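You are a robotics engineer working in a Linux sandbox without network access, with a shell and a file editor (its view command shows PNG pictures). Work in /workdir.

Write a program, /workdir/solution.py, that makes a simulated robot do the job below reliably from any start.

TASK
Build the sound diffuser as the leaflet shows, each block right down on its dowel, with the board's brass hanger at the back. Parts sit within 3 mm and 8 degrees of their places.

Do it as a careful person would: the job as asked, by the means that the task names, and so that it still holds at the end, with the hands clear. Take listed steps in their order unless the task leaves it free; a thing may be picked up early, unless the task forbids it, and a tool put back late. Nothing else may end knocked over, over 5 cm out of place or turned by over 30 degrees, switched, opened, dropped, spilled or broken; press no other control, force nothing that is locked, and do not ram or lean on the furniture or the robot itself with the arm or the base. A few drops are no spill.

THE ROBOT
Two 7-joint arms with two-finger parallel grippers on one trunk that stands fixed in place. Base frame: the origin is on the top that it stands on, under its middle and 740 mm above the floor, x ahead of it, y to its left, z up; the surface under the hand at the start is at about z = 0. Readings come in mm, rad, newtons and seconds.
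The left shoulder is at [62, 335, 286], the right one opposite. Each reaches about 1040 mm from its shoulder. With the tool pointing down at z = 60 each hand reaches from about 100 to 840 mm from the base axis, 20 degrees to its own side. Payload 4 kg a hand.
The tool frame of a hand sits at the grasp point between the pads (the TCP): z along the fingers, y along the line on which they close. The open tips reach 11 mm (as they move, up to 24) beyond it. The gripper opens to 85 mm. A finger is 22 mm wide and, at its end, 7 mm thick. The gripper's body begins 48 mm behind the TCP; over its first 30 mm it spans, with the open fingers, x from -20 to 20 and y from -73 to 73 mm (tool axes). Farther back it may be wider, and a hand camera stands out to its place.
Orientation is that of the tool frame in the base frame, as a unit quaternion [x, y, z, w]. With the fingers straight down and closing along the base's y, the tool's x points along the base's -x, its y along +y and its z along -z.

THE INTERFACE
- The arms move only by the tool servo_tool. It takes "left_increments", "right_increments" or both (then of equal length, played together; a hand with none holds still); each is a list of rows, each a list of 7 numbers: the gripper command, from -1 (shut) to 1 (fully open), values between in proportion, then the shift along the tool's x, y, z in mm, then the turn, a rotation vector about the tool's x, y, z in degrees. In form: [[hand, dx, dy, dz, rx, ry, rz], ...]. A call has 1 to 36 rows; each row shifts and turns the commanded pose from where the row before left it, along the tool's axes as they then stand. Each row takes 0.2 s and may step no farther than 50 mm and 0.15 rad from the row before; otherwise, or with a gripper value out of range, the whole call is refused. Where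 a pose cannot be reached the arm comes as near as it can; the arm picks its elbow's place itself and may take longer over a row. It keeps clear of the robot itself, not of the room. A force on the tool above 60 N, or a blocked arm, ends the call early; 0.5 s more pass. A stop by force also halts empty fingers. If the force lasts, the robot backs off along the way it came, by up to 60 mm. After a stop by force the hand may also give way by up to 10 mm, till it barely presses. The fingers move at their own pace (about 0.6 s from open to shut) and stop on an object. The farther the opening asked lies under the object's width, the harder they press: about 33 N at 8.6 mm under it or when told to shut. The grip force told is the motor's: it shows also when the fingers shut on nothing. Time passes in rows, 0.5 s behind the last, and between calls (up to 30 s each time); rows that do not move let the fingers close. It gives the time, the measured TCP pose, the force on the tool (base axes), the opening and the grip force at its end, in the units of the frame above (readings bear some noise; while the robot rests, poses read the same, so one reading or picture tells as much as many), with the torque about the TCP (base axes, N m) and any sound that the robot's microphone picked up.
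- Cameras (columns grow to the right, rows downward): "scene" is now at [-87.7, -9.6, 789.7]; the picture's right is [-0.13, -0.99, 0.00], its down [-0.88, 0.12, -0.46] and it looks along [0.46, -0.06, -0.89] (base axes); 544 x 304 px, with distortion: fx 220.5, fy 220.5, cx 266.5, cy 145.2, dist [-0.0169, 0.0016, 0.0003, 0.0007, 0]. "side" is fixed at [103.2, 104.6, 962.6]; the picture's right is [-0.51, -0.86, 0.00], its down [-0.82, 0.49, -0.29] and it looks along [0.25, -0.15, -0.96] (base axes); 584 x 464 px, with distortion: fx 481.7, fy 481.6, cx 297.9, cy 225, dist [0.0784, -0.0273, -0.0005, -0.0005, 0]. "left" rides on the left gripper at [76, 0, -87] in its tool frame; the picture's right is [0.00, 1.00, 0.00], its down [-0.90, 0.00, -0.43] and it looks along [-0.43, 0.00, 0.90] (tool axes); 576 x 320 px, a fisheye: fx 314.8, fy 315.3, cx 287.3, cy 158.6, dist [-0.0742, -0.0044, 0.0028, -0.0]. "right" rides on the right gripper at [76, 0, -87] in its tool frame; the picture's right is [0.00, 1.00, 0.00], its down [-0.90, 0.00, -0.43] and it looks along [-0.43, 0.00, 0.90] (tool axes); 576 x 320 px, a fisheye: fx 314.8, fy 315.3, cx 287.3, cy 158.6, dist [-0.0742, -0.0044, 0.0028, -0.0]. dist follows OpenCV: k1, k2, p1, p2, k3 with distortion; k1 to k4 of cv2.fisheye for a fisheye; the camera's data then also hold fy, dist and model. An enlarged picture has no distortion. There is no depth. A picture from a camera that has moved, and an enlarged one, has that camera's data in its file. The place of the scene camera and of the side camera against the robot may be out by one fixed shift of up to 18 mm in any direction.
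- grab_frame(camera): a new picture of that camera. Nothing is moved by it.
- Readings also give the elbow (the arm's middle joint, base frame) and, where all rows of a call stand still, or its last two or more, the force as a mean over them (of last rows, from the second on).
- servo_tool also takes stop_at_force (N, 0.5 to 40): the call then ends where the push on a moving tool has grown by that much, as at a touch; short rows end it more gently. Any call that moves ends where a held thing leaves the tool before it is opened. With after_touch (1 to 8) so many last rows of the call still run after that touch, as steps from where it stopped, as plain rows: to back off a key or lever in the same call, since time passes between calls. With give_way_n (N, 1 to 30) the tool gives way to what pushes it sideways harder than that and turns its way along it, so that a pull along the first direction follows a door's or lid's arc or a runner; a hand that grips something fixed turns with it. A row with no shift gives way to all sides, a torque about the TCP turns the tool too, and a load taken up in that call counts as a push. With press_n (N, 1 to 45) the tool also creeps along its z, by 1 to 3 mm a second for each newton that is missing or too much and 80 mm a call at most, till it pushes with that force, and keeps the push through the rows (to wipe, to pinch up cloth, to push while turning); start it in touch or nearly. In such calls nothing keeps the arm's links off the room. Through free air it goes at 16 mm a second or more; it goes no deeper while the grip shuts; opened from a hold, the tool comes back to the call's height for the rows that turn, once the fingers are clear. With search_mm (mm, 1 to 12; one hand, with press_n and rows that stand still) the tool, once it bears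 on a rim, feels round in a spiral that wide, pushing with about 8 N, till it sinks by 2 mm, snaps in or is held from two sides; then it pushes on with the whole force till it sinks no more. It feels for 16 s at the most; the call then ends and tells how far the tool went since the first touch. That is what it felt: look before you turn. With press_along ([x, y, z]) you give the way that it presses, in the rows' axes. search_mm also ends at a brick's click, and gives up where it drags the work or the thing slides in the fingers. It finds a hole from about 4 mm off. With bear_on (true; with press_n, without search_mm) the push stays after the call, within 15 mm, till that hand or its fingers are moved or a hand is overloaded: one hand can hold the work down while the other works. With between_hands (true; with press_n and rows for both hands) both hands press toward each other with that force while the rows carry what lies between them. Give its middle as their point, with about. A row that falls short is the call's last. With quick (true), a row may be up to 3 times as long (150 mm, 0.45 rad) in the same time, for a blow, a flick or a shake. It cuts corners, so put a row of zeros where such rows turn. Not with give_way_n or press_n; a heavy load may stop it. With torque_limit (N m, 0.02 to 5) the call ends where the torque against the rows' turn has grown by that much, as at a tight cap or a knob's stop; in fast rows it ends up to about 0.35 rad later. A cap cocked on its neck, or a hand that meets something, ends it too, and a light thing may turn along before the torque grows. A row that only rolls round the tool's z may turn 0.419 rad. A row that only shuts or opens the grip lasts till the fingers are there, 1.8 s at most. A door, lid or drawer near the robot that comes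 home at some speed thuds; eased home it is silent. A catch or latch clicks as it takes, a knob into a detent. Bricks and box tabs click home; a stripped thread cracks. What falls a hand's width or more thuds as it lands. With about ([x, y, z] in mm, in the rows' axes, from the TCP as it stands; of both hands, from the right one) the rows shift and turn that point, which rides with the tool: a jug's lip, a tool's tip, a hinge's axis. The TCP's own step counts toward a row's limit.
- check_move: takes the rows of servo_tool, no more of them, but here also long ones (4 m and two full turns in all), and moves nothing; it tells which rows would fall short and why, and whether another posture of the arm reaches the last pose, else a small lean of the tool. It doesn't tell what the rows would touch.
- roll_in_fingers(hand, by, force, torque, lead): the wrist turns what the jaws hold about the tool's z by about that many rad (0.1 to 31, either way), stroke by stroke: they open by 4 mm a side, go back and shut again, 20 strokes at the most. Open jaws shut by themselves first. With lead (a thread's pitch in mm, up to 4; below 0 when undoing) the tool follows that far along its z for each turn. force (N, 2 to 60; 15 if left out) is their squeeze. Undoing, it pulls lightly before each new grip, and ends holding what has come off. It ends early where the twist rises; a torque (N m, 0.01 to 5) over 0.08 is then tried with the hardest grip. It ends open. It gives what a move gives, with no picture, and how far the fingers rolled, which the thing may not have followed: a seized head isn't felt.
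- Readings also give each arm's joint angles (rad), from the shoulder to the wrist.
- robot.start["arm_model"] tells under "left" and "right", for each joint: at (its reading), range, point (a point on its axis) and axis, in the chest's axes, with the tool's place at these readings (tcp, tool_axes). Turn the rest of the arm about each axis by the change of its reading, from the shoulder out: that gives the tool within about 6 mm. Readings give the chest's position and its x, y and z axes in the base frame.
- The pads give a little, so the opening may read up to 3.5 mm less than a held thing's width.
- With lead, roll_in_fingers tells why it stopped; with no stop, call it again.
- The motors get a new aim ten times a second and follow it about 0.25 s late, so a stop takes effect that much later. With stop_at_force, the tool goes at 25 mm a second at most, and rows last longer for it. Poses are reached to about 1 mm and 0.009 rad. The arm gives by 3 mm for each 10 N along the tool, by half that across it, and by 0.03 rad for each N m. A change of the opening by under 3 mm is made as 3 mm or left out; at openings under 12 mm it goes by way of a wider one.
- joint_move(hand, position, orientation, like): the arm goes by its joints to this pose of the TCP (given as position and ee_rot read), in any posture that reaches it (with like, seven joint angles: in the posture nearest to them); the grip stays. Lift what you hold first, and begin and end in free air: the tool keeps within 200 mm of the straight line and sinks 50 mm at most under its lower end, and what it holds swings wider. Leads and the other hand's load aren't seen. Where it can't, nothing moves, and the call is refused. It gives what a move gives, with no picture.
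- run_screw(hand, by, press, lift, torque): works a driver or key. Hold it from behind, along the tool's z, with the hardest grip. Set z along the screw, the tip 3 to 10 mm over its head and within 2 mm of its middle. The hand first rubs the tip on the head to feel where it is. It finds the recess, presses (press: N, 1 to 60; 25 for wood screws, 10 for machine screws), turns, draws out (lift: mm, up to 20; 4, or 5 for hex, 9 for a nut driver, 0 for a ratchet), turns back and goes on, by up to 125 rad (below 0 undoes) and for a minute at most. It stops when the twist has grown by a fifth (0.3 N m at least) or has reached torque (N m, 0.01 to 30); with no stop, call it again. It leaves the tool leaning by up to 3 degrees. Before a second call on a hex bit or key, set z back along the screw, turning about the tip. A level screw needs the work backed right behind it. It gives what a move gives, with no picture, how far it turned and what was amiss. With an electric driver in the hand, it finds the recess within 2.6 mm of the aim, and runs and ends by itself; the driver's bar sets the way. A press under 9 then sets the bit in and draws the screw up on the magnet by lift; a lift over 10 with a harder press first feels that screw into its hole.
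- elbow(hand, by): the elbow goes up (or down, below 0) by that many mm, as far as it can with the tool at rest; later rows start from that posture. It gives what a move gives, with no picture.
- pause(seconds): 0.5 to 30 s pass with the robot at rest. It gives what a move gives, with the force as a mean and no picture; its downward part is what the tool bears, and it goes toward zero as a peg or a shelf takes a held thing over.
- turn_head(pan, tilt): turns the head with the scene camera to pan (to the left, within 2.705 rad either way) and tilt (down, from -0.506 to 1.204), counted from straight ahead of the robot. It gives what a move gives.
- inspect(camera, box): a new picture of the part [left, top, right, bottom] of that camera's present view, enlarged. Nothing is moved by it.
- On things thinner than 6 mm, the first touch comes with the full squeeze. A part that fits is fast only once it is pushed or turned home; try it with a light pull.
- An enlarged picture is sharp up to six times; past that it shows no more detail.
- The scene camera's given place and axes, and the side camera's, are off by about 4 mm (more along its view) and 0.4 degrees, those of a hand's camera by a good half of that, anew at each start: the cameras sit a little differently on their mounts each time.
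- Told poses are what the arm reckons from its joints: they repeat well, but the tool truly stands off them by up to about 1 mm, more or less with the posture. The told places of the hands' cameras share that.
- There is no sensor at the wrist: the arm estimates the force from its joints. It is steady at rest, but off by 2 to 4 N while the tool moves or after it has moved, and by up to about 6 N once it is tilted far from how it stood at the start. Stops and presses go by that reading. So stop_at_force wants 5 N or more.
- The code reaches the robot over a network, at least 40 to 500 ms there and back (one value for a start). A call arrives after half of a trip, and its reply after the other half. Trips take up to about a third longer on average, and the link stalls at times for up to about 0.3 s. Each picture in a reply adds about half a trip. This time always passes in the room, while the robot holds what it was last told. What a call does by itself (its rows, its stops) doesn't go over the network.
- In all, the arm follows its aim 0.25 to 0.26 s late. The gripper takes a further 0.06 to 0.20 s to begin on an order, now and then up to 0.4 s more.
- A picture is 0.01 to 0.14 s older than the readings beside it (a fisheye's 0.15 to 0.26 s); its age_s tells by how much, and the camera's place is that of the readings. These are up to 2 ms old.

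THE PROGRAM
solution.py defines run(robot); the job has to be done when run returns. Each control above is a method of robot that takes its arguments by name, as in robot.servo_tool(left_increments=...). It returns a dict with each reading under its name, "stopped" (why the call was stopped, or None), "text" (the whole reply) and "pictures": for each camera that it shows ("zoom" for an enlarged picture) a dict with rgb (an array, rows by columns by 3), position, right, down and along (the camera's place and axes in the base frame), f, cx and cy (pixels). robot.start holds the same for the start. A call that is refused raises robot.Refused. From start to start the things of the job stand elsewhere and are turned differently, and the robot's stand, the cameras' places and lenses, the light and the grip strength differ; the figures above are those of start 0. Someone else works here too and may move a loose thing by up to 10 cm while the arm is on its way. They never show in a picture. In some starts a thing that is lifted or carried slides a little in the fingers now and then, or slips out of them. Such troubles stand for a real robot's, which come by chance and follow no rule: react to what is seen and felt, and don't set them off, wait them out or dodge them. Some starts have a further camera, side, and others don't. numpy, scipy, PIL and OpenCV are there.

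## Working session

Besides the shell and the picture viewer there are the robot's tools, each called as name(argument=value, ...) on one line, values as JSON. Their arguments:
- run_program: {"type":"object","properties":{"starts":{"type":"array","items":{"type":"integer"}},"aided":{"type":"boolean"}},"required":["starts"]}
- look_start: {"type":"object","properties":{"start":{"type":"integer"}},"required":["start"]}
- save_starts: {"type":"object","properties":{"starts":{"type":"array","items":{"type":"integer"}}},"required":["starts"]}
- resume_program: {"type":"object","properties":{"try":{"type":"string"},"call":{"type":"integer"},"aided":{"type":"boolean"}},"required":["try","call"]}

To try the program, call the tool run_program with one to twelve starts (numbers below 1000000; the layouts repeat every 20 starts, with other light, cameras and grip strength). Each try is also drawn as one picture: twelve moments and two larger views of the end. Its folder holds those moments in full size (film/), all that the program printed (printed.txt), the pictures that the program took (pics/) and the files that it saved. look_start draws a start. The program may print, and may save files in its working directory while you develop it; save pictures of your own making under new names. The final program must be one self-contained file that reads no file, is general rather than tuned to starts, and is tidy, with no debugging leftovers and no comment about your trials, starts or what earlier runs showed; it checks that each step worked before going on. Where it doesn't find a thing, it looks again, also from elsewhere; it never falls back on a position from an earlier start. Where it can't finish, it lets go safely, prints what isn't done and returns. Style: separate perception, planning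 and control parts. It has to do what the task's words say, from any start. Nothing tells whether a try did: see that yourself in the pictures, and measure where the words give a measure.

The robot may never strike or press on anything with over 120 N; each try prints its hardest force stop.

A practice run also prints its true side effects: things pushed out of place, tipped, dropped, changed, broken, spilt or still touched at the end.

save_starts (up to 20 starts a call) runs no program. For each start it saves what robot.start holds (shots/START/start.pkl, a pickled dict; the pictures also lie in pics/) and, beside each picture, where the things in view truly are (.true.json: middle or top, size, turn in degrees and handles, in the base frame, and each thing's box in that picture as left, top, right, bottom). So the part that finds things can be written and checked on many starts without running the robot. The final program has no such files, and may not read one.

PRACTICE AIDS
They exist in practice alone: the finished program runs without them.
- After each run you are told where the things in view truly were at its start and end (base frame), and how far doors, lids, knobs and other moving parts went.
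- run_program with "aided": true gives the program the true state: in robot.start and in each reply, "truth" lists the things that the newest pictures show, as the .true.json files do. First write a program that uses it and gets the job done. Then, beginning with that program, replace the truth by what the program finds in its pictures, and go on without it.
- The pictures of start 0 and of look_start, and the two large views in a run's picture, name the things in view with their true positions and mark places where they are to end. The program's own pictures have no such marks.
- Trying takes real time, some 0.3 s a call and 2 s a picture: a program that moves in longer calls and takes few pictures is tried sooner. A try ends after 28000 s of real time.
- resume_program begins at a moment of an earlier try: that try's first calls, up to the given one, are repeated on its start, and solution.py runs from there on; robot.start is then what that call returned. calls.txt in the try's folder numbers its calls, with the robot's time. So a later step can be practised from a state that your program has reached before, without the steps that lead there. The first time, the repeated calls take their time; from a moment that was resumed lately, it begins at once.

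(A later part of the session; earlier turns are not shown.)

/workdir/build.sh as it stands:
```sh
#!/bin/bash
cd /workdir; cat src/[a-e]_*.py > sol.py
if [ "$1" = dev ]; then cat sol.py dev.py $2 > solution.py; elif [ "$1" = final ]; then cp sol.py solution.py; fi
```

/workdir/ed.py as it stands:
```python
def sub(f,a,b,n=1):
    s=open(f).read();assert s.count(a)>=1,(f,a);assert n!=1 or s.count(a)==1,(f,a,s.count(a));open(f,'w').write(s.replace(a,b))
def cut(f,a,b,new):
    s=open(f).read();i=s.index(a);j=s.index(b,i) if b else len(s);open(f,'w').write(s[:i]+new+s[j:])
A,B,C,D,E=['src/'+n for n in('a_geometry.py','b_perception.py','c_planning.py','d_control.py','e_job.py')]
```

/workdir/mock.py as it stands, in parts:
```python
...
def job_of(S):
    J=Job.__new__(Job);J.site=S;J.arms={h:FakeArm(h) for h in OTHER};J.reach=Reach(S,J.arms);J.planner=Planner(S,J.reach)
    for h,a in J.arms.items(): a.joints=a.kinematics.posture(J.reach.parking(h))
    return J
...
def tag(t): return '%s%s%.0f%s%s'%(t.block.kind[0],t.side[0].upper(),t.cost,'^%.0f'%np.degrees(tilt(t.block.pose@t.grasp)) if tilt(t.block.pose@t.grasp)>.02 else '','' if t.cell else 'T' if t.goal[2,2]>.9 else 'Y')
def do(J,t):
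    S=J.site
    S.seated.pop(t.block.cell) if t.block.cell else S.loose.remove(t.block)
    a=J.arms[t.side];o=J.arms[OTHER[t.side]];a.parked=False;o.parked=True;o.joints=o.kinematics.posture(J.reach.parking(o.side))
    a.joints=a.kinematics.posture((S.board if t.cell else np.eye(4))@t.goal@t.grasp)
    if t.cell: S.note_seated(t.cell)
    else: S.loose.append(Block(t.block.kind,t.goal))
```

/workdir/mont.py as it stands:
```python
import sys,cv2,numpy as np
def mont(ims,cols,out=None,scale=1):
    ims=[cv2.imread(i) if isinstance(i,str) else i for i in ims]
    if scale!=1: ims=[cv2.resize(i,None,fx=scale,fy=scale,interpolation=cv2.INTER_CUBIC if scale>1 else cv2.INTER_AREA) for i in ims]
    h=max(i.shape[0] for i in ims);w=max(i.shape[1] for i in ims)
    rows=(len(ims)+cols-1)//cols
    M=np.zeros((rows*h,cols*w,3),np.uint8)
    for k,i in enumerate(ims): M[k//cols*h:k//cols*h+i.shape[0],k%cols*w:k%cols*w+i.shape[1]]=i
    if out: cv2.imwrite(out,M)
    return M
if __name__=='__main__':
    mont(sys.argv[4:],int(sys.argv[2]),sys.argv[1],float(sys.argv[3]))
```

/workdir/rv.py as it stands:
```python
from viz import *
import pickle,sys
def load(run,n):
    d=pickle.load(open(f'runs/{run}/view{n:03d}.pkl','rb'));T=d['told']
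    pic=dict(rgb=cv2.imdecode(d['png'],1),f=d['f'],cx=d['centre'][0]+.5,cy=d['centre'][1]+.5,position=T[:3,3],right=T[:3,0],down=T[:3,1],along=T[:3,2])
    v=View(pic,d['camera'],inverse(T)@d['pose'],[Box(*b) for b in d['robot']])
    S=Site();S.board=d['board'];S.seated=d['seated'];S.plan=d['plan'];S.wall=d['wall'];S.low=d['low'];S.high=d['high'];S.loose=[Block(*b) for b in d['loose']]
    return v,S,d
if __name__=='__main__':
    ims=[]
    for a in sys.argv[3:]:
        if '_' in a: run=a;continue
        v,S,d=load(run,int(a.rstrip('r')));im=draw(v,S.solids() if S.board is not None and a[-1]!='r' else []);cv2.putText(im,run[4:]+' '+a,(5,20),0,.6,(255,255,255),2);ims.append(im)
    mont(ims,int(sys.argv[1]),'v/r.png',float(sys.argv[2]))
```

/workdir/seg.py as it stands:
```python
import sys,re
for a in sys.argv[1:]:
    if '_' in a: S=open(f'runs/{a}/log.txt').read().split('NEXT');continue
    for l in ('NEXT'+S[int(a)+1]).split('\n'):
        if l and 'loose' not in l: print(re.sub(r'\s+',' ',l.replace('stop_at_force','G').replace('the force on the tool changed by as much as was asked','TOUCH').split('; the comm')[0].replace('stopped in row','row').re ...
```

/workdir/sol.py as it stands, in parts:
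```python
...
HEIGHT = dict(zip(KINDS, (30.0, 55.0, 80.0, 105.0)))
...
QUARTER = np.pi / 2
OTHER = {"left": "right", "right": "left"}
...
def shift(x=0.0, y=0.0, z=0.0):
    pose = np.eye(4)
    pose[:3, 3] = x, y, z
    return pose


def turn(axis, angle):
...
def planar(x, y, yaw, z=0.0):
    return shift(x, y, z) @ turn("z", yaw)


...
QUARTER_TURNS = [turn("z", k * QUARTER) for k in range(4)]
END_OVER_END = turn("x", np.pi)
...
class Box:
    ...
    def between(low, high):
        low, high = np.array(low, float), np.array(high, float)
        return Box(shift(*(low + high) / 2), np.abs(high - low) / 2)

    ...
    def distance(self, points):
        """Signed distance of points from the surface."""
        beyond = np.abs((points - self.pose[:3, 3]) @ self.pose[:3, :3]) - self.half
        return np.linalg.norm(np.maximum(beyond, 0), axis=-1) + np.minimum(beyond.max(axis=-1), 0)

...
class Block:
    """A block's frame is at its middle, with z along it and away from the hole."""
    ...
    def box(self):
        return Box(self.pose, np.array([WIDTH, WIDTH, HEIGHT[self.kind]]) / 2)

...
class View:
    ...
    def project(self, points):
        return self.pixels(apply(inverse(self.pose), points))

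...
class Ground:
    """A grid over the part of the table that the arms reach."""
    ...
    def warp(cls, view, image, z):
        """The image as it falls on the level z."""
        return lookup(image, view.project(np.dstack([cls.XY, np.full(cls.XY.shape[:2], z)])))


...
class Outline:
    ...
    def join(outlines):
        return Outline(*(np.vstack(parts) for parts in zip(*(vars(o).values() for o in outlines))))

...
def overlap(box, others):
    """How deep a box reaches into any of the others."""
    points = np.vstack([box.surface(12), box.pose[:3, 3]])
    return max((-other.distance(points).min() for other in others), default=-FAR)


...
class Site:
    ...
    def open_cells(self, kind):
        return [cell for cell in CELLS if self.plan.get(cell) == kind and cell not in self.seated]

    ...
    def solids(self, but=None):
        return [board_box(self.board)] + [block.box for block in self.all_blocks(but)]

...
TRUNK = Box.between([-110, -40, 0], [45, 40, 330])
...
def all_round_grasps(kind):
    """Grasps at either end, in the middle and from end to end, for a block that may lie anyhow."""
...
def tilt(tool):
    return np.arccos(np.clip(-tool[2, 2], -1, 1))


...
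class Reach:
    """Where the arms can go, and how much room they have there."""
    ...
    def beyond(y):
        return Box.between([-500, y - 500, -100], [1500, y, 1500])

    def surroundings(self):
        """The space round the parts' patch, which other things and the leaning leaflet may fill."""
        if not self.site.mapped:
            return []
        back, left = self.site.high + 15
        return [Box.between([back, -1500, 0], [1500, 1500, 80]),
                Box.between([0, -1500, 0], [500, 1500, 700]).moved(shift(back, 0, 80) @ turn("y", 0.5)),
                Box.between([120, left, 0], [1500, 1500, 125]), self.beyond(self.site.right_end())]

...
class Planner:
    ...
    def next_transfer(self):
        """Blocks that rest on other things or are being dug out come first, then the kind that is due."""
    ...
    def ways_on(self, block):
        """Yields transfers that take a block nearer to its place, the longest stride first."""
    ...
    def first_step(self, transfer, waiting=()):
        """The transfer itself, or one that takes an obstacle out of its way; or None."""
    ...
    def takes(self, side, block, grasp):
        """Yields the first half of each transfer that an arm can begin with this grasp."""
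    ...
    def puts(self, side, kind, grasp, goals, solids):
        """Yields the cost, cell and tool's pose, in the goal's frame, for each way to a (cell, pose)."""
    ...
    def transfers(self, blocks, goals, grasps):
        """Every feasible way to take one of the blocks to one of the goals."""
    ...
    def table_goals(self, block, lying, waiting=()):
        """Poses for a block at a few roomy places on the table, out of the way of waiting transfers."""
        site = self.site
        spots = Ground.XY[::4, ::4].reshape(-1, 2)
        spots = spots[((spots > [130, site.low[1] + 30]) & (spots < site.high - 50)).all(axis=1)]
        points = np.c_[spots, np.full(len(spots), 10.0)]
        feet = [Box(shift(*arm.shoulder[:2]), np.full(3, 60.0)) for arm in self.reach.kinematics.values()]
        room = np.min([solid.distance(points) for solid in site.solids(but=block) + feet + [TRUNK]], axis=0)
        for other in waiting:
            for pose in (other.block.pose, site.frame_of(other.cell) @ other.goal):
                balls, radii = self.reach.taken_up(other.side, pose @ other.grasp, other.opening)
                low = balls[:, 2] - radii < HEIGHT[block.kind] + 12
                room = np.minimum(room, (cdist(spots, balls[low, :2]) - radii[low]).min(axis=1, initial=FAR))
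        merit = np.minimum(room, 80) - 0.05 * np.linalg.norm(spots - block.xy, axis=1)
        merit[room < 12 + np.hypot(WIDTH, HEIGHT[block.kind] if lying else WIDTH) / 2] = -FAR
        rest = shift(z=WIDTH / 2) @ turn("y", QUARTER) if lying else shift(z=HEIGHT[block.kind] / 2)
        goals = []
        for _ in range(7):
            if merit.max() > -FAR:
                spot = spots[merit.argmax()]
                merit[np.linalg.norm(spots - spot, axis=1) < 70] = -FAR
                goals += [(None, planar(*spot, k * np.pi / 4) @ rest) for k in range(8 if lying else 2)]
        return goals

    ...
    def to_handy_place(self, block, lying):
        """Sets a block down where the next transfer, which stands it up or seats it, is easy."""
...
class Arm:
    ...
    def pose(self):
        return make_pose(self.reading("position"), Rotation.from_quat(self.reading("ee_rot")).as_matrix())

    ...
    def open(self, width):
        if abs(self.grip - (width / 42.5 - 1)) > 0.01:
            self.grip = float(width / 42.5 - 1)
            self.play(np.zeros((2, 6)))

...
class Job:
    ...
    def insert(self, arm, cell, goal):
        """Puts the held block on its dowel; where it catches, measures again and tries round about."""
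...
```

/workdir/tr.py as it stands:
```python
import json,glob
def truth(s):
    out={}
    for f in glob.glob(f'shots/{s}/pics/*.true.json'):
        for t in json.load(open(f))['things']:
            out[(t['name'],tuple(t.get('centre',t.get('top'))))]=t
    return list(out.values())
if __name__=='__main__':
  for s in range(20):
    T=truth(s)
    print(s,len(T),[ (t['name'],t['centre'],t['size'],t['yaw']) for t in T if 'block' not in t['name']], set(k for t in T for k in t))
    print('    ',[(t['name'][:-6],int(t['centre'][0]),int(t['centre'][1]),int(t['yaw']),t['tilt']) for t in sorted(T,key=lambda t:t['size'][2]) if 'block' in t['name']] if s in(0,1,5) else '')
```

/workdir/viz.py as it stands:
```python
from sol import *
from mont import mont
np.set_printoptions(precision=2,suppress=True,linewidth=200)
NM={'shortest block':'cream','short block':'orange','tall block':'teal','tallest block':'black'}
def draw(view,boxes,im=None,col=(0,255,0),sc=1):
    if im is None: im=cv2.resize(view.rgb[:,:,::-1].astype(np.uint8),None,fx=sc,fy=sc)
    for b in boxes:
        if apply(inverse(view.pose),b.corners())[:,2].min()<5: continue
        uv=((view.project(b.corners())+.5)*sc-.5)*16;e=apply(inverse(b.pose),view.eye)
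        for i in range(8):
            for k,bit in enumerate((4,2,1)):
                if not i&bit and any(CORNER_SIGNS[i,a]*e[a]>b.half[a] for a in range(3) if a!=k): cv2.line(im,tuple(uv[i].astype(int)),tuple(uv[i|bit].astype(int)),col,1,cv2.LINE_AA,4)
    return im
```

```bash
cd /workdir && python seg.py 014_start114 8 9 | grep -v 'look\|joint' | cut -c1-150;  python seg.py 014_start112 -2 | grep -v 'look\|joint' | cut -c1-150 | head -32
```

```text
NEXT ('cream', 'right', array([ 194.1, -349.4, 15. ]), array([ 0., 0., 10.]), (1, 1), 'cost 6.5 lean 30', 56)
 #141 395s servo r [ 200. -344.4 165.1] F [ 0.6 -0.3 1.6] w 56.4 
 #143 402s servo r [ 198.6 -344.2 35.5] F [ 0.8 -0.8 -0.7] w 56.4 G 
 #144 404s servo r [ 198.4 -344.4 35.5] F [ 0.8 -0.8 -0.8] w 38.0 
 #145 406s servo r [ 198.5 -343.9 156.8] F [ 0.3 0.5 -1.2] w 38.0 
 held m0.79 [ 1.7 0.4 2.6 -0. 23.6 0. ]
 board True 0.78 [316.5 -19. -0.1]
 held m0.87 [ 3. 0. 3.8 -0. 0. -0. ]
 board True 0.77 [316.3 -19.1 -0.3]
 #150 420s servo r [319.1 21.4 63.2] F [-2. -0.7 4.2] w 38.0 G row 6 (right): TOUCH
 #151 422s servo r [318.4 21.8 58.9] F [-4.4 -0.5 17. ] w 38.0 G 
 #152 423s servo r [318.6 21.7 59.1] F [-2.5 2. 4.1] w 38.0 
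 push False [ 0.2 0.4 -0.1] [-1.3 1.2 2.3]
 #153 424s servo r [319.3 20.3 159.9] F [-2.2 -1. 2.2] w 38.0 
 held m0.79 [-3.7 -0. 0. -0. -0. -0. ]
 board True 0.78 [316. -19.4 -0.2]
 #155 431s servo r [318.2 20.9 59.2] F [-1. 1. 2.8] w 38.0 G row 6 (right): TOUCH
 #156 433s servo r [318. 20.6 58.3] F [-1.6 -1.1 18.6] w 38.0 G 
 #157 434s servo r [318.1 20.7 58.6] F [ 0.8 -0.2 8.9] w 38.0 
 push False [ 0.5 -0.4 -0.3] [0.7 0.5 4.8]
 #158 435s servo r [318.2 21.1 58.8] F [-0.8 -0.1 3.3] w 38.0 G row 2 (right): TOUCH
 #159 437s servo r [318.2 21.6 58.4] F [-2.1 -2.2 19.8] w 38.0 G 
 #160 438s servo r [318.5 21.8 58.6] F [ 0.3 -0.4 8.8] w 38.0 
 push False [-0.1 0.3 0. ] [0.1 0.5 4.8]
 #161 439s servo r [318. 21.6 58.9] F [ 1.8 -0.5 2.8] w 38.0 G row 2 (right): TOUCH
 #162 441s servo r [317.8 21.3 58.4] F [ 0.8 -3. 18.9] w 38.0 G 
 #163 442s servo r [317.9 21.4 58.7] F [ 2.8 -1.1 8.9] w 38.0 
 push False [-0. -0.3 0.2] [1.6 0.1 4.9]
 #164 444s servo r [317.3 20.5 58.5] F [ 0.9 -0.8 2.6] w 38.0 G row 2 (right): TOUCH
 #165 445s servo r [318. 20.5 57.4] F [ 0.4 -1.8 14. ] w 38.0 G 
 #166 446s servo r [318. 20.6 57.6] F [ 1.6 -0.4 6.4] w 38.0 
 push False [ 1.2 -0.5 -0.6] [1.7 1.4 3.8]
 #167 448s servo r [318.3 20.3 57.9] F [0.2 2. 3.3] w 38.0 G row 2 (right): TOUCH
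 #168 449s servo r [318.2 20. 57.5] F [-2.4 0. 18.3] w 38.0 G 
 #169 450s servo r [318.3 20.1 57.8] F [-0.2 1.4 7.6] w 38.0 
 push False [0.1 0.1 0.2] [-0.1 0.9 4. ]
 #170 452s servo r [316.4 16.8 155. ] F [0.4 1. 0. ] w 38.0 
 held m0.85 [ 8. -0.2 -2.5 -0. 14.8 0. ]
 board True 0.74 [316.2 -19.2 0. ]
 held m0.80 [-9.5 -1.4 11.4 0. 0. -0. ]
 board False 0.00 0.28 0.33 0.28 0.29 0.30 [316.2 -19.2 0. ]
!!! Setback the board is not where it was
 held m0.75 [ -4.2 0. -1.8 0. -15.7 -0. ]
 #176 471s servo r [156.9 24.2 44.4] F [ 0.9 -1.7 0.7] w 38.0 G 
 #177 472s servo r [156.9 24.2 44.6] F [ 0.9 -1.6 0.8] w 47.2 
 #178 474s servo r [156.8 24.2 165.6] F [ 1.5 -0.4 -1.4] w 47.2 
 board True 0.80 [316.5 -18.8 0. ]
 #184 486s servo r [167.4 -26.3 210.2] F [ 1. -0.9 1. ] w 85.2 
 UNSEAT (2, 0)
 SCRUT [136. 24.] 5 lack [0, 0, 0, 0] seated 3 ('cream', array([149.8, 24.8, 19. ]), array([-100., -7., -0.]), '0.64') ('cream', array([296.1, 61.9, 3
 ENDS 0.00 5 [-10. -1. -0.]
 #195 523s servo l [291.3 34.8 180.2] F [ 0.8 -0.2 1.9] w 85.2 
 ENDS -1.00 1 [-10. -0. -0.]
 ENDS 2.81 5 [-0. 0. 10.]
NEXT ('cream', 'left', array([296.1, 61.9, 33.8]), array([-0., 0., 10.]), (2, 0), 'cost 2.9 lean 1', 47)
 #198 528s servo l [296.4 62.7 164.9] F [ 1.6 -0.3 0.9] w 47.2 
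 ENDS 1.00 1 [-0. 0. 10.]
 #200 534s servo l [294.8 62.6 51.4] F [ 1. -1.1 0.7] w 47.2 G 
 #201 536s servo l [295.2 62.6 51.9] F [ 0.7 -1.7 0.5] w 38.0 
 #202 537s servo l [294.7 62.6 155.2] F [-0.1 -1. 0.5] w 38.0 
 held m0.71 [-0.6 -0.2 -0.2 -0. -0. -0. ]
 board True 0.77 [315.7 -18.4 -0.2]
 #205 545s servo l [295.7 61.2 51.7] F [-1.4 1.4 7.4] w 38.0 G 
 push True [-0.5 -0.3 0.4] [-0.9 -0.2 0.8]
 #206 547s servo l [295.7 61.1 51.6] F [ 0.4 -0.6 -0.8] w 47.2 
 #207 549s servo l [296.4 61.6 161.9] F [ 1. -0.3 -0.8] w 47.2 
 board True 0.78 [315.9 -18.6 -0.2]
NEXT ('black', 'right', array([ 452.2, -381.3, 52.5]), array([ 0., 0., 10.]), (2, 3), 'cost 2.5 lean 0', 56)
 #434 1013s servo r [ 452. -381.2 165.4] F [ 1.1 -1.8 0. ] w 56.1 
 #436 1017s servo r [ 451.7 -381.6 107.8] F [ 0. -1.1 0. ] w 56.1 G 
 #437 1018s servo r [ 451.8 -381.6 107.9] F [ 0.1 -1.2 0.1] w 38.1 
 #438 1020s servo r [ 451.4 -381.6 247.5] F [ 1.4 -0.4 -0.8] w 38.1 
 held m0.87 [-0.3 0.2 -0.2 -0. 0. -0. ]
 board True 0.77 [376.7 -31.1 -0.3]
 #441 1029s servo r [356.4 -71.8 155.6] F [ 0.8 -1.2 -0.3] w 38.1 G row 6 (right): TOUCH
 #442 1029s servo r [356. -72.2 160.1] F [ 0.5 -1.2 -0.3] w 38.1 
 push False [ 0. 0.3 -0.1] [-0.1 -1.1 34.4]
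 #443 1031s servo r [356.1 -72.6 247.8] F [ 0.4 -2.2 -0.3] w 38.1 
 held m0.81 [-0. -0.4 0. -0. 0. 0. ]
 board True 0.76 [376.2 -31.8 -0.1]
 #445 1036s servo r [356.1 -70.4 154.8] F [0.4 0.3 0.9] w 38.1 G row 6 (right): TOUCH
 #446 1037s servo r [356.1 -70.6 160. ] F [ 1. -0.2 -0.5] w 38.1 
 push False [-0. -0.2 -0.2] [ 0.3 1. 34.3]
 #447 1039s servo r [356.7 -70.5 154.4] F [ 1. -0.5 0.5] w 38.1 G row 2 (right): TOUCH
 #448 1040s servo r [356.5 -70.6 159.9] F [ 1.2 -0.8 -0.5] w 38.1 
 push False [0.1 0.2 0.4] [-0.4 -0.1 34.2]
 #449 1041s servo r [354.7 -70.4 154.2] F [ 0.8 -1. 0.6] w 38.1 G row 2 (right): TOUCH
 #450 1042s servo r [354.7 -70.3 159.2] F [ 0.5 -0.8 0.1] w 38.1 
 push False [ 0.1 -0.3 -0.1] [-0. 0.2 33.5]
 #451 1043s servo r [354.7 -72.7 156. ] F [ 0.3 -1.1 1.3] w 38.1 G row 2 (right): TOUCH
 #452 1044s servo r [354.3 -72.6 160.5] F [ 0.7 -0.8 -0.3] w 38.1 
 push False [-0.5 0.2 -0.1] [-0.4 0. 34.8]
 #453 1045s servo r [358.2 -72.1 153.6] F [ 0.9 -1.5 1.1] w 38.1 G row 2 (right): TOUCH
 #454 1046s servo r [357.7 -72.5 159.3] F [ 1. -1. -0.2] w 38.1 
 push False [0.1 0.2 0.4] [ 0.8 0.1 33.6]
 #455 1048s servo r [356.9 -72.8 246.3] F [ 0.6 -1.5 -0.7] w 38.1 
 held m0.84 [ 2.1 0.2 -0.2 0. 4.4 -0. ]
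 board True 0.77 [376.2 -31.5 -0.4]
 #457 1054s servo r [354.7 -71.1 125.2] F [ 1.2 -2.2 5.7] w 38.1 G 
```

```bash
cd /workdir && cat > t1.py <<'E'
from mock import *
from rv import load
import glob
for run,xy in (('014_start117',(102,-224)),):
  v,S,d=load(run,len(glob.glob(f'runs/{run}/view*')));J=job_of(S);R=J.reach;P=J.planner
  b=min(S.loose,key=lambda b:np.linalg.norm(b.xy-xy))
  print([(x.kind,x.xy.round()) for x in S.loose])
  for side in OTHER:
   for g in all_round_grasps(b.kind):
     for t in P.takes(side,b,g): print(side,t.cost,tilt(b.pose@t.grasp),[(o.kind,o.cell,o.xy) for o in t.obstacles])
  print([g[:3,3] for _,g in P.table_goals(b,True)][::8])
  for t in P.ways_on(b): print(t and (tag(t),len(t.obstacles)),P.first_step(t) is not None)
E
python t1.py; cat > t2.py <<'E'
from viz import *
import pickle,glob
ims=[]
from rv import load
runs={int(r.split('start')[1])%20:r.split('/')[1] for r in sorted(glob.glob('runs/01[34]*'))}
for k in sorted(runs):
    best=None
    for n in range(1,16):
        v,S,d=load(runs[k],n)
        if v.camera=='scene' and S.plan:
            uv=v.project(np.array([350,S.board[1,3]+330,0.]))
            if (uv>0).all() and (uv<v.size).all(): best=v,S
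    v,S=best
    im=Ground.warp(v,v.rgb[...,::-1].astype(np.uint8).copy(),0);j=int((S.board[1,3]+840)/3)
    im[int(250/3),:]=(0,255,0);im[:,int((S.high[1]+15+840)/3)]=(0,255,0)
    im=np.pad(im,((0,0),(0,100),(0,0)))[:,j+40:j+160][::-1,::-1].copy();cv2.putText(im,str(k),(3,200),0,.5,(255,255,255));ims.append(im)
mont(ims,10,'v/r.png',1.5)
E
python t2.py
```

```text
[('black', array([ 417., -340.])), ('black', array([407., 139.])), ('black', array([ 447., -202.])), ('teal', array([ 321., -198.])), ('teal', array([ 380., -209.])), ('black', array([388., 211.])), ('teal', array([328., 235.])), ('teal', array([325., 159.])), ('black', array([ 421., -273.])), ('teal', array([136.,  84.])), ('orange', array([ 103., -224.]))]
left 4.559427274882101 0.7853981633974485 []
left 5.197620380394561 1.0471975511965979 []
left 22.72542198383171 0.7853981633974485 [('cream', (3, 3), array([227.45, -70.94]))]
left 4.156307768588829 0.5235987755982994 []
right 20.986910197947573 0.7853981633974485 [('cream', (3, 3), array([227.45, -70.94]))]
right 2.003296326794898 0.5235987755982994 []
[array([ 196., -228.,   19.]), array([ 208., -300.,   19.]), array([ 208., -372.,   19.]), array([ 280., -300.,   19.]), array([ 280., -372.,   19.]), array([ 136., -180.,   19.]), array([196., 168.,  19.])]
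False True
None False
None False
None False
```

View /workdir/v/r.png

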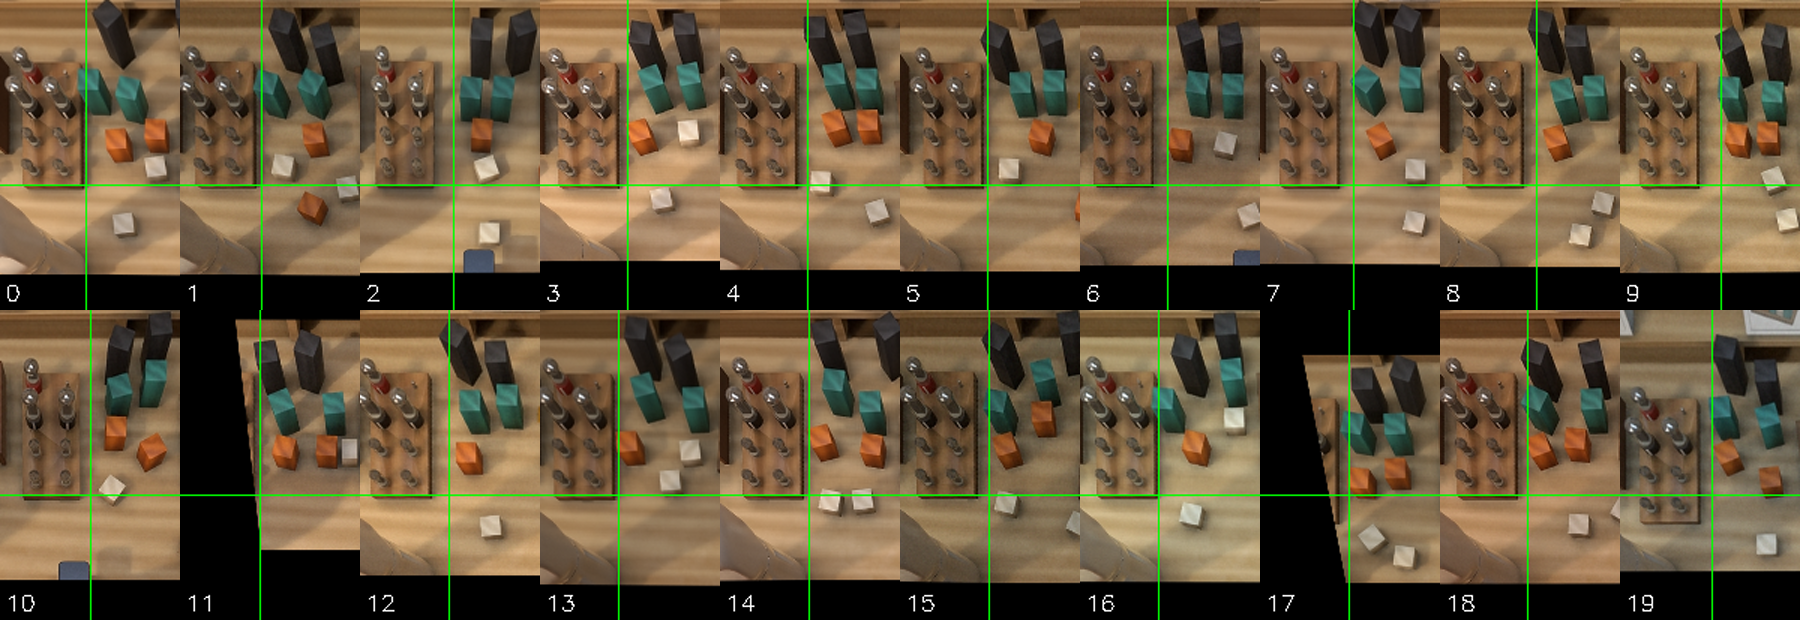

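```bash
cd /workdir && cat >> t1.py <<'E'
  o=P.transfers([b], P.table_goals(b, True), all_round_grasps('orange'));print('opts',len(o))
  for side in OTHER:
   for g in all_round_grasps(b.kind):
     if list(P.takes(side,b,g)):
        print(side,len(list(P.puts(side,'orange',g,P.table_goals(b,True),S.solids(but=b)))),[round(tilt(P.table_goals(b,True)[0][1]@q@g),2) for q in QUARTER_TURNS])
  print(P.to_handy_place(b,True))
E
python t1.py | tail -9
```

```text
None False
opts 36
left 8 [np.float64(2.36), np.float64(1.57), np.float64(0.79), np.float64(1.57)]
left 1 [np.float64(2.09), np.float64(1.57), np.float64(1.05), np.float64(1.57)]
left 3 [np.float64(0.79), np.float64(1.57), np.float64(2.36), np.float64(1.57)]
left 10 [np.float64(0.52), np.float64(1.57), np.float64(2.62), np.float64(1.57)]
right 4 [np.float64(0.79), np.float64(1.57), np.float64(2.36), np.float64(1.57)]
right 10 [np.float64(0.52), np.float64(1.57), np.float64(2.62), np.float64(1.57)]
None
```

```bash
cd /workdir && python - <<'E'
from ed import *
sub(C,'Box.between([120, left, 0], [1500, 1500, 125])','Box.between([back - 300, left, 0], [1500, 1500, 125])')
sub(C,'''        feet = [Box(shift(*arm.shoulder[:2]), np.full(3, 60.0)) for arm in self.reach.kinematics.values()]
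        room = np.min([solid.distance(points) for solid in site.solids(but=block) + feet + [TRUNK]], axis=0)
''','''        from_feet = cdist(spots, [arm.shoulder[:2] for arm in self.reach.kinematics.values()]).min(axis=1)
        room = np.min([from_feet - 70] + [box.distance(points) for box in site.solids(but=block) + [TRUNK]], axis=0)
''')
sub(C,'''        merit = np.minimum(room, 80) - 0.05 * np.linalg.norm(spots - block.xy, axis=1)
''','''        merit = (np.minimum(room, 80) + 0.3 * np.minimum(from_feet, 290)
                 - 0.05 * np.linalg.norm(spots - block.xy, axis=1))
''')
sub(C,'for _ in range(7):','for _ in range(10):')
E
./build.sh
cat > t_rand.py <<'E'
from mock import *
from multiprocessing import Pool
ST=pickle.load(open('states.pkl','rb'))
def make(i):
    r=np.random.default_rng(i)
    while 1:
        s,S,side,kind,a,b,g=copy.deepcopy(ST[r.integers(len(ST))])
        if s==4: continue
        f=r.uniform();xy=a[:2,3]*f+b[:2,3]*(1-f)+r.normal(0,r.choice([50,130]),2);u=r.uniform()
        rest=shift(z=19)@turn('y',QUARTER) if u<.7 else shift(z=HEIGHT[kind]/2)@(np.eye(4) if u<.87 else END_OVER_END)
        B=Block(kind,planar(*xy,r.uniform(0,7))@rest)
        ob=S.solids()+[TRUNK,Reach.beyond(S.wall),Box.between([S.high[0]-270,S.board[1,3]+285,0],[S.high[0]-30,S.board[1,3]+410,100]),Box.between([S.high[0]+40,-999,0],[900,999,99])]+[Box(shift(60,y,0),np.full(3,48.)) for y in(330,-330)]
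        if overlap(B.box,ob)<0 and xy[0]>0: S.loose.insert(0,B);return s,S,B
def one(i):
    s,S,b=make(i);J=job_of(S);out=[];t0=time.time();ok=False;mx=0
    while len(out)<16:
        if not S.open_cells(b.kind): ok=True;break
        t=J.planner.next_transfer()
        if t is None: out.append('NONE');break
        out.append(tag(t)+'u'*bool(t.block.cell));mx=max(mx,t.cost);do(J,t)
    return ok,'%d L%d %s %s %s wall%+.0f back%+.0f left%+.0f t%.0f %s'%(i,s,b.kind,b.pose[:3,3].round(),(b.pose[:3,2]*10).round(),b.xy[1]-S.wall,b.xy[0]-S.high[0],b.xy[1]-S.high[1],time.time()-t0,' '.join(out))
if __name__=='__main__':
    I=eval(sys.argv[1]);C=Counter()
    with open('heap.out','w') as f:
      for ok,line in Pool(2).imap(one,I):
        C[ok]+=1;print(ok,line,file=f,flush=True)
        if not ok or len(I)<15: print(line,flush=True)
    print(C)
E
timeout 570 python t_rand.py 'range(250)'
```

```text
11 L19 cream [  82. -236.   19.] [-10.  -2.   0.] wall+280 back-386 left-437 t7 cL4^10 tR13T cR5^30 oR13^15T cR6^40 NONE
33 L10 cream [ 144. -326.   19.] [  3. -10.   0.] wall+439 back-376 left-280 t0 NONE
105 L13 black [ 459. -414.   19.] [10. -1.  0.] wall+57 back-56 left-684 t0 bL3 bR3 NONE
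106 L9 cream [275.  58.  15.] [  0.  -0. -10.] wall+571 back-242 left-125 t2 cR3 cR4^30 cR4^30 cR7^30 NONE
170 L0 orange [  12. -438.   28.] [ -0.  -0. -10.] wall+33 back-505 left-711 t2 cR4^10 oR0 oR1 oR1 oR2^10 NONE
```

```bash
cd /workdir; pgrep -af t_rand; wc -l heap.out; grep -c ^True heap.out; grep ^False heap.out; grep -n "back - 300\|from_feet" src/c_planning.py
```

```text
206 heap.out
201
False 11 L19 cream [  82. -236.   19.] [-10.  -2.   0.] wall+280 back-386 left-437 t7 cL4^10 tR13T cR5^30 oR13^15T cR6^40 NONE
False 33 L10 cream [ 144. -326.   19.] [  3. -10.   0.] wall+439 back-376 left-280 t0 NONE
False 105 L13 black [ 459. -414.   19.] [10. -1.  0.] wall+57 back-56 left-684 t0 bL3 bR3 NONE
False 106 L9 cream [275.  58.  15.] [  0.  -0. -10.] wall+571 back-242 left-125 t2 cR3 cR4^30 cR4^30 cR7^30 NONE
False 170 L0 orange [  12. -438.   28.] [ -0.  -0. -10.] wall+33 back-505 left-711 t2 cR4^10 oR0 oR1 oR1 oR2^10 NONE
201:                Box.between([back - 300, left, 0], [1500, 1500, 125]), self.beyond(self.site.right_end())]
500:        from_feet = cdist(spots, [arm.shoulder[:2] for arm in self.reach.kinematics.values()]).min(axis=1)
501:        room = np.min([from_feet - 70] + [box.distance(points) for box in site.solids(but=block) + [TRUNK]], axis=0)
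507:        merit = (np.minimum(room, 80) + 0.3 * np.minimum(from_feet, 290)
```

```bash
cd /workdir && ls && cat build.sh && wc -l src/*.py && cat src/a_geometry.py
```

```text
an.py
build.sh
collect0.py
collect1.py
crop.py
data.py
dev.py
drop.py
ed.py
heap.out
heaps.pkl
kin.py
layouts.pkl
lib0.py
mock.py
mont.py
phys.py
pics
runs
rv.py
seg.py
short.py
shots
sol.py
solution.py
src
src_013
start0
states.pkl
t1.py
t2.py
t3.py
t_blk.py
t_cal.py
t_cm.py
t_col.py
t_drop.py
t_elbow.py
t_hand.py
t_heap.py
t_held.py
t_hole.py
t_lda.py
t_leaf.py
t_per.py
t_plan.py
t_rand.py
t_ref.py
t_route.py
t_stray.py
t_top.py
tr.py
v
viz.py
#!/bin/bash
cd /workdir; cat src/[a-e]_*.py > sol.py
if [ "$1" = dev ]; then cat sol.py dev.py $2 > solution.py; elif [ "$1" = final ]; then cp sol.py solution.py; fi
   300 src/a_geometry.py
   811 src/b_perception.py
   593 src/c_planning.py
   144 src/d_control.py
   437 src/e_job.py
  2285 total
"""Builds the sound diffuser that the leaflet shows.

The file has five parts: geometry, perception, planning, control and the job itself.
Lengths are in mm and angles in rad, in the robot's base frame unless a name says otherwise.
A pose is a 4 x 4 matrix.
"""
import copy
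import functools
import itertools
from collections import Counter
from dataclasses import dataclass, replace

import cv2
import numpy as np
from scipy import ndimage
from scipy.optimize import least_squares, linear_sum_assignment
from scipy.sparse.csgraph import dijkstra
from scipy.spatial.distance import cdist
from scipy.spatial.transform import Rotation

# ======================================================================================
# Geometry
# ======================================================================================

KINDS = ("cream", "orange", "teal", "black")            # in the order of the leaflet's steps
HEIGHT = dict(zip(KINDS, (30.0, 55.0, 80.0, 105.0)))
WIDTH = 38.0

# The board's frame lies on the table under its middle, with x toward the hanger.
BOARD_SIZE = np.array([190.0, 230.0, 18.0])
BOARD_TOP = BOARD_SIZE[2]
DOWEL_TOP = 31.0
DOWEL_RADIUS = 4.0
DOWEL_PITCH = 40.0
HANGER_X = 107.5
ROWS, COLUMNS = 4, 5
CELLS = [(row, column) for row in range(ROWS) for column in range(COLUMNS)]

CAMERA_PLACE = np.array([76.0, 0.0, -87.0])     # of a hand's camera, in the tool's frame
CAMERA_SLANT = 0.445                            # of its line of sight from the tool's z

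QUARTER = np.pi / 2
OTHER = {"left": "right", "right": "left"}


def wrap(angle, period=2 * np.pi):
    return (angle + period / 2) % period - period / 2


def unit(v):
    return v / np.maximum(np.linalg.norm(v, axis=-1, keepdims=True), 1e-9)


def shift(x=0.0, y=0.0, z=0.0):
    pose = np.eye(4)
    pose[:3, 3] = x, y, z
    return pose


def turn(axis, angle):
    i, j = {"x": (1, 2), "y": (2, 0), "z": (0, 1)}[axis]
    pose = np.eye(4)
    pose[i, i] = pose[j, j] = np.cos(angle)
    pose[j, i] = np.sin(angle)
    pose[i, j] = -pose[j, i]
    return pose


def make_pose(position, rotation):
    pose = shift(*position)
    pose[:3, :3] = rotation
    return pose


def planar(x, y, yaw, z=0.0):
    return shift(x, y, z) @ turn("z", yaw)


def nudges(steps):
    """Poses from rows of (shift, rotation vector)."""
    steps = np.atleast_2d(steps)
    poses = np.tile(np.eye(4), (len(steps), 1, 1))
    poses[:, :3, 3] = steps[:, :3]
    poses[:, :3, :3] = Rotation.from_rotvec(steps[:, 3:]).as_matrix()
    return poses


def inverse(pose):
    return make_pose(-pose[:3, :3].T @ pose[:3, 3], pose[:3, :3].T)


def apply(pose, points):
    return np.asarray(points, float) @ pose[:3, :3].T + pose[:3, 3]


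def yaw_of(pose):
    return np.arctan2(pose[1, 0], pose[0, 0])


def gap(a, b):
    """Distance and angle between two poses."""
    cosine = (np.trace(a[:3, :3].T @ b[:3, :3]) - 1) / 2
    return np.linalg.norm(a[:3, 3] - b[:3, 3]), np.arccos(np.clip(cosine, -1, 1))


def is_near(a, b, distance, angle):
    return bool(np.all(np.array(gap(a, b)) <= (distance, angle)))


def raised(pose, by):
    return shift(z=by) @ pose


def at_height(pose, z):
    return raised(pose, z - pose[2, 3])


def above(pose, lowest):
    return at_height(pose, max(pose[2, 3], lowest))


def tool_down(x, y, z, heading):
    """The tool pointing down, with its camera standing out toward `heading`."""
    return planar(x, y, heading, z) @ turn("x", np.pi)


def cell_xy(cell):
    """A dowel's place on the board; row 0 is at the hanger, column 0 on the leaflet's left."""
    return DOWEL_PITCH * (np.array([ROWS - 1, COLUMNS - 1]) / 2 - cell)


QUARTER_TURNS = [turn("z", k * QUARTER) for k in range(4)]
END_OVER_END = turn("x", np.pi)
CORNER_SIGNS = np.array(list(itertools.product((-1.0, 1.0), repeat=3)))


@dataclass(eq=False)
class Box:
    pose: np.ndarray
    half: np.ndarray

    @staticmethod
    def between(low, high):
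        low, high = np.array(low, float), np.array(high, float)
        return Box(shift(*(low + high) / 2), np.abs(high - low) / 2)

    @staticmethod
    def along(start, end, half_x, half_y):
        """A bar from start to end, with its own x as near to the frame's x as it can be."""
        start, end = np.array(start, float), np.array(end, float)
        z = unit(end - start)
        y = unit(np.cross(z, [1.0, 1e-6, 0.0]))
        return Box(make_pose((start + end) / 2, np.c_[np.cross(y, z), y, z]),
                   np.array([half_x, half_y, np.linalg.norm(end - start) / 2]))

    def moved(self, pose):
        return Box(pose @ self.pose, self.half)

    def corners(self):
        return apply(self.pose, CORNER_SIGNS * self.half)

    def distance(self, points):
        """Signed distance of points from the surface."""
        beyond = np.abs((points - self.pose[:3, 3]) @ self.pose[:3, :3]) - self.half
        return np.linalg.norm(np.maximum(beyond, 0), axis=-1) + np.minimum(beyond.max(axis=-1), 0)

    def surface(self, spacing):
        axes = [np.linspace(-h, h, int(np.ceil(2 * h / spacing)) + 1) for h in self.half]
        grid = np.stack(np.meshgrid(*axes), axis=-1).reshape(-1, 3)
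        return apply(self.pose, grid[(np.abs(grid) > self.half - 1e-6).any(axis=1)])


@dataclass(eq=False)
class Block:
    """A block's frame is at its middle, with z along it and away from the hole."""
    kind: str
    pose: np.ndarray
    match: float = 0.0          # how well it fitted the picture that placed it
    grain: float = np.inf       # mm per pixel in that picture
    sure: bool = True           # False while it is only presumed to stand upright
    cell: tuple = None          # where it is seated, if it is

    @property
    def box(self):
        return Box(self.pose, np.array([WIDTH, WIDTH, HEIGHT[self.kind]]) / 2)

    @property
    def xy(self):
        return self.pose[:2, 3]

    @property
    def extent(self):
        """Its size along x, y and z."""
        return 2 * np.abs(self.pose[:3, :3]) @ self.box.half

    @property
    def top(self):
        return self.pose[2, 3] + self.extent[2] / 2

    @property
    def flat(self):
        """Whether it rests on the table with a whole face."""
        return np.sort(self.box.corners()[:, 2])[3] < 4

    @property
    def standing(self):
        """Whether it stands on the table with the hole down."""
        return self.pose[2, 2] > 0.99 and self.flat


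TABLE = Box.between([-500, -1500, -100], [1500, 1500, 0])


def seat(cell, kind):
    """Where a block belongs, in the board's frame."""
    return shift(*cell_xy(cell), BOARD_TOP + HEIGHT[kind] / 2)


def board_box(pose, top=BOARD_TOP):
    return Box(pose @ shift(z=top / 2), np.r_[BOARD_SIZE[:2], top] / 2)


def fingertip(opening):
    """How far the tips reach beyond the TCP."""
    return np.interp(opening, [0, 38, 48, 60, 85], [23.9, 22.6, 21.2, 18.8, 10.8])


def hand_boxes(opening):
    """The gripper with its fittings, in the tool's frame."""
    tip, y = fingertip(opening), opening / 2
    boxes = [Box.between([-20, -27, -105], [20, 27, -49]),
             Box.between([64, -14, -118], [101, 14, -88]),
             Box.between([-55, -19, -122], [-30, 19, -85]),
             Box.between([25, -48, -172], [76, 48, -138])]
    for s in (1, -1):
        boxes += [Box.between([-11, s * y, tip - 38], [11, s * (y + 7.5), tip]),
                  Box.between([-8, s * (y + 7), tip - 38], [8, s * (y + 14), tip - 6]),
                  Box.between([-14, s * (y + 1), tip - 56], [14, s * (y + 17), tip - 37]),
                  Box.between([-13, s * (y + 15), tip - 58], [13, s * (y + 33), tip - 43]),
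                  Box.along([0, s * (y + 26), tip - 50], [0, s * 63, -84], 14, 8),
                  Box.along([0, s * (y + 8), tip - 45], [0, s * 13, -80], 19, 6)]
    return boxes


class Kinematics:
    """An arm as a chain of turns about z and y, taken from the robot's own arm model."""

    AXES = "zyzyzyz"

    def __init__(self, model, chest):
        chain, points, axes = shift(*chest), [], []
        for point, axis, reading in zip(model["point"], model["axis"], model["at"]):
            points.append(apply(chain, point))
            axes.append(chain[:3, :3] @ axis)
            undo = nudges(np.r_[0, 0, 0, -reading * unit(np.array(axis))])[0]
            chain = chain @ shift(*point) @ undo @ inverse(shift(*point))
        self.signs = np.array([np.sign(a["xyz".index(n)]) for a, n in zip(axes, self.AXES)])
        self.limits = np.array(model["range"])
        self.shoulder = np.r_[points[0][:2], points[1][2]]
        self.upper = points[3][2] - points[1][2]
        self.fore = points[5][2] - points[3][2]
        self.hand = apply(chain, model["tcp"])[2] - points[5][2]

    def forward(self, joints):
        """The elbow, the wrist and the tool's pose."""
        t = [turn(axis, angle) for axis, angle in zip(self.AXES, joints * self.signs)]
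        elbow = shift(*self.shoulder) @ t[0] @ t[1] @ t[2] @ shift(z=self.upper)
        wrist = elbow @ t[3] @ t[4] @ shift(z=self.fore)
        tool = wrist @ t[5] @ t[6] @ shift(z=self.hand) @ turn("z", np.pi)
        return elbow[:3, 3], wrist[:3, 3], tool

    def posture(self, tool, margin=0.04):
        """Joint angles with the elbow straight up, or None where the pose is out of reach."""
        wrist = tool[:3, 3] - self.hand * tool[:3, 2] - self.shoulder
        cosine = (wrist @ wrist - self.upper ** 2 - self.fore ** 2) / (2 * self.upper * self.fore)
        if not -1 < cosine < 0.94:
            return None
        bend = np.arccos(cosine)
        azimuth = np.arctan2(wrist[1], wrist[0])
        lean = (np.arctan2(np.hypot(*wrist[:2]), wrist[2])
                - np.arctan2(self.fore * np.sin(bend), self.upper + self.fore * cosine))
        rest = (turn("z", azimuth) @ turn("y", lean + bend)).T @ tool @ turn("z", np.pi)
        flip = 1.0 if rest[0, 2] >= 0 else -1.0
        joints = self.signs * [azimuth, lean, 0.0, bend,
                               np.arctan2(flip * rest[1, 2], flip * rest[0, 2]),
                               flip * np.arccos(np.clip(rest[2, 2], -1, 1)),
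                               np.arctan2(flip * rest[2, 1], -flip * rest[2, 0])]
        inside = (joints > self.limits[:, 0] + margin) & (joints < self.limits[:, 1] - margin)
        return joints if inside.all() else None

    def links(self, joints):
        """The arm without its fingers, as (start, end, radius)."""
        elbow, wrist, tool = self.forward(joints)
        flange = apply(tool, [0, 0, -185])
        return [(self.shoulder * [1, 1, 0], self.shoulder - [0, 0, 70], 50.0),
                (self.shoulder - [0, 0, 20], self.shoulder + [0, 0, 10], 68.0),
                (self.shoulder, elbow, 56.0), (elbow, wrist, 50.0), (wrist, flange, 44.0),
                (flange, apply(tool, [0, 0, -125]), 39.0)]
```

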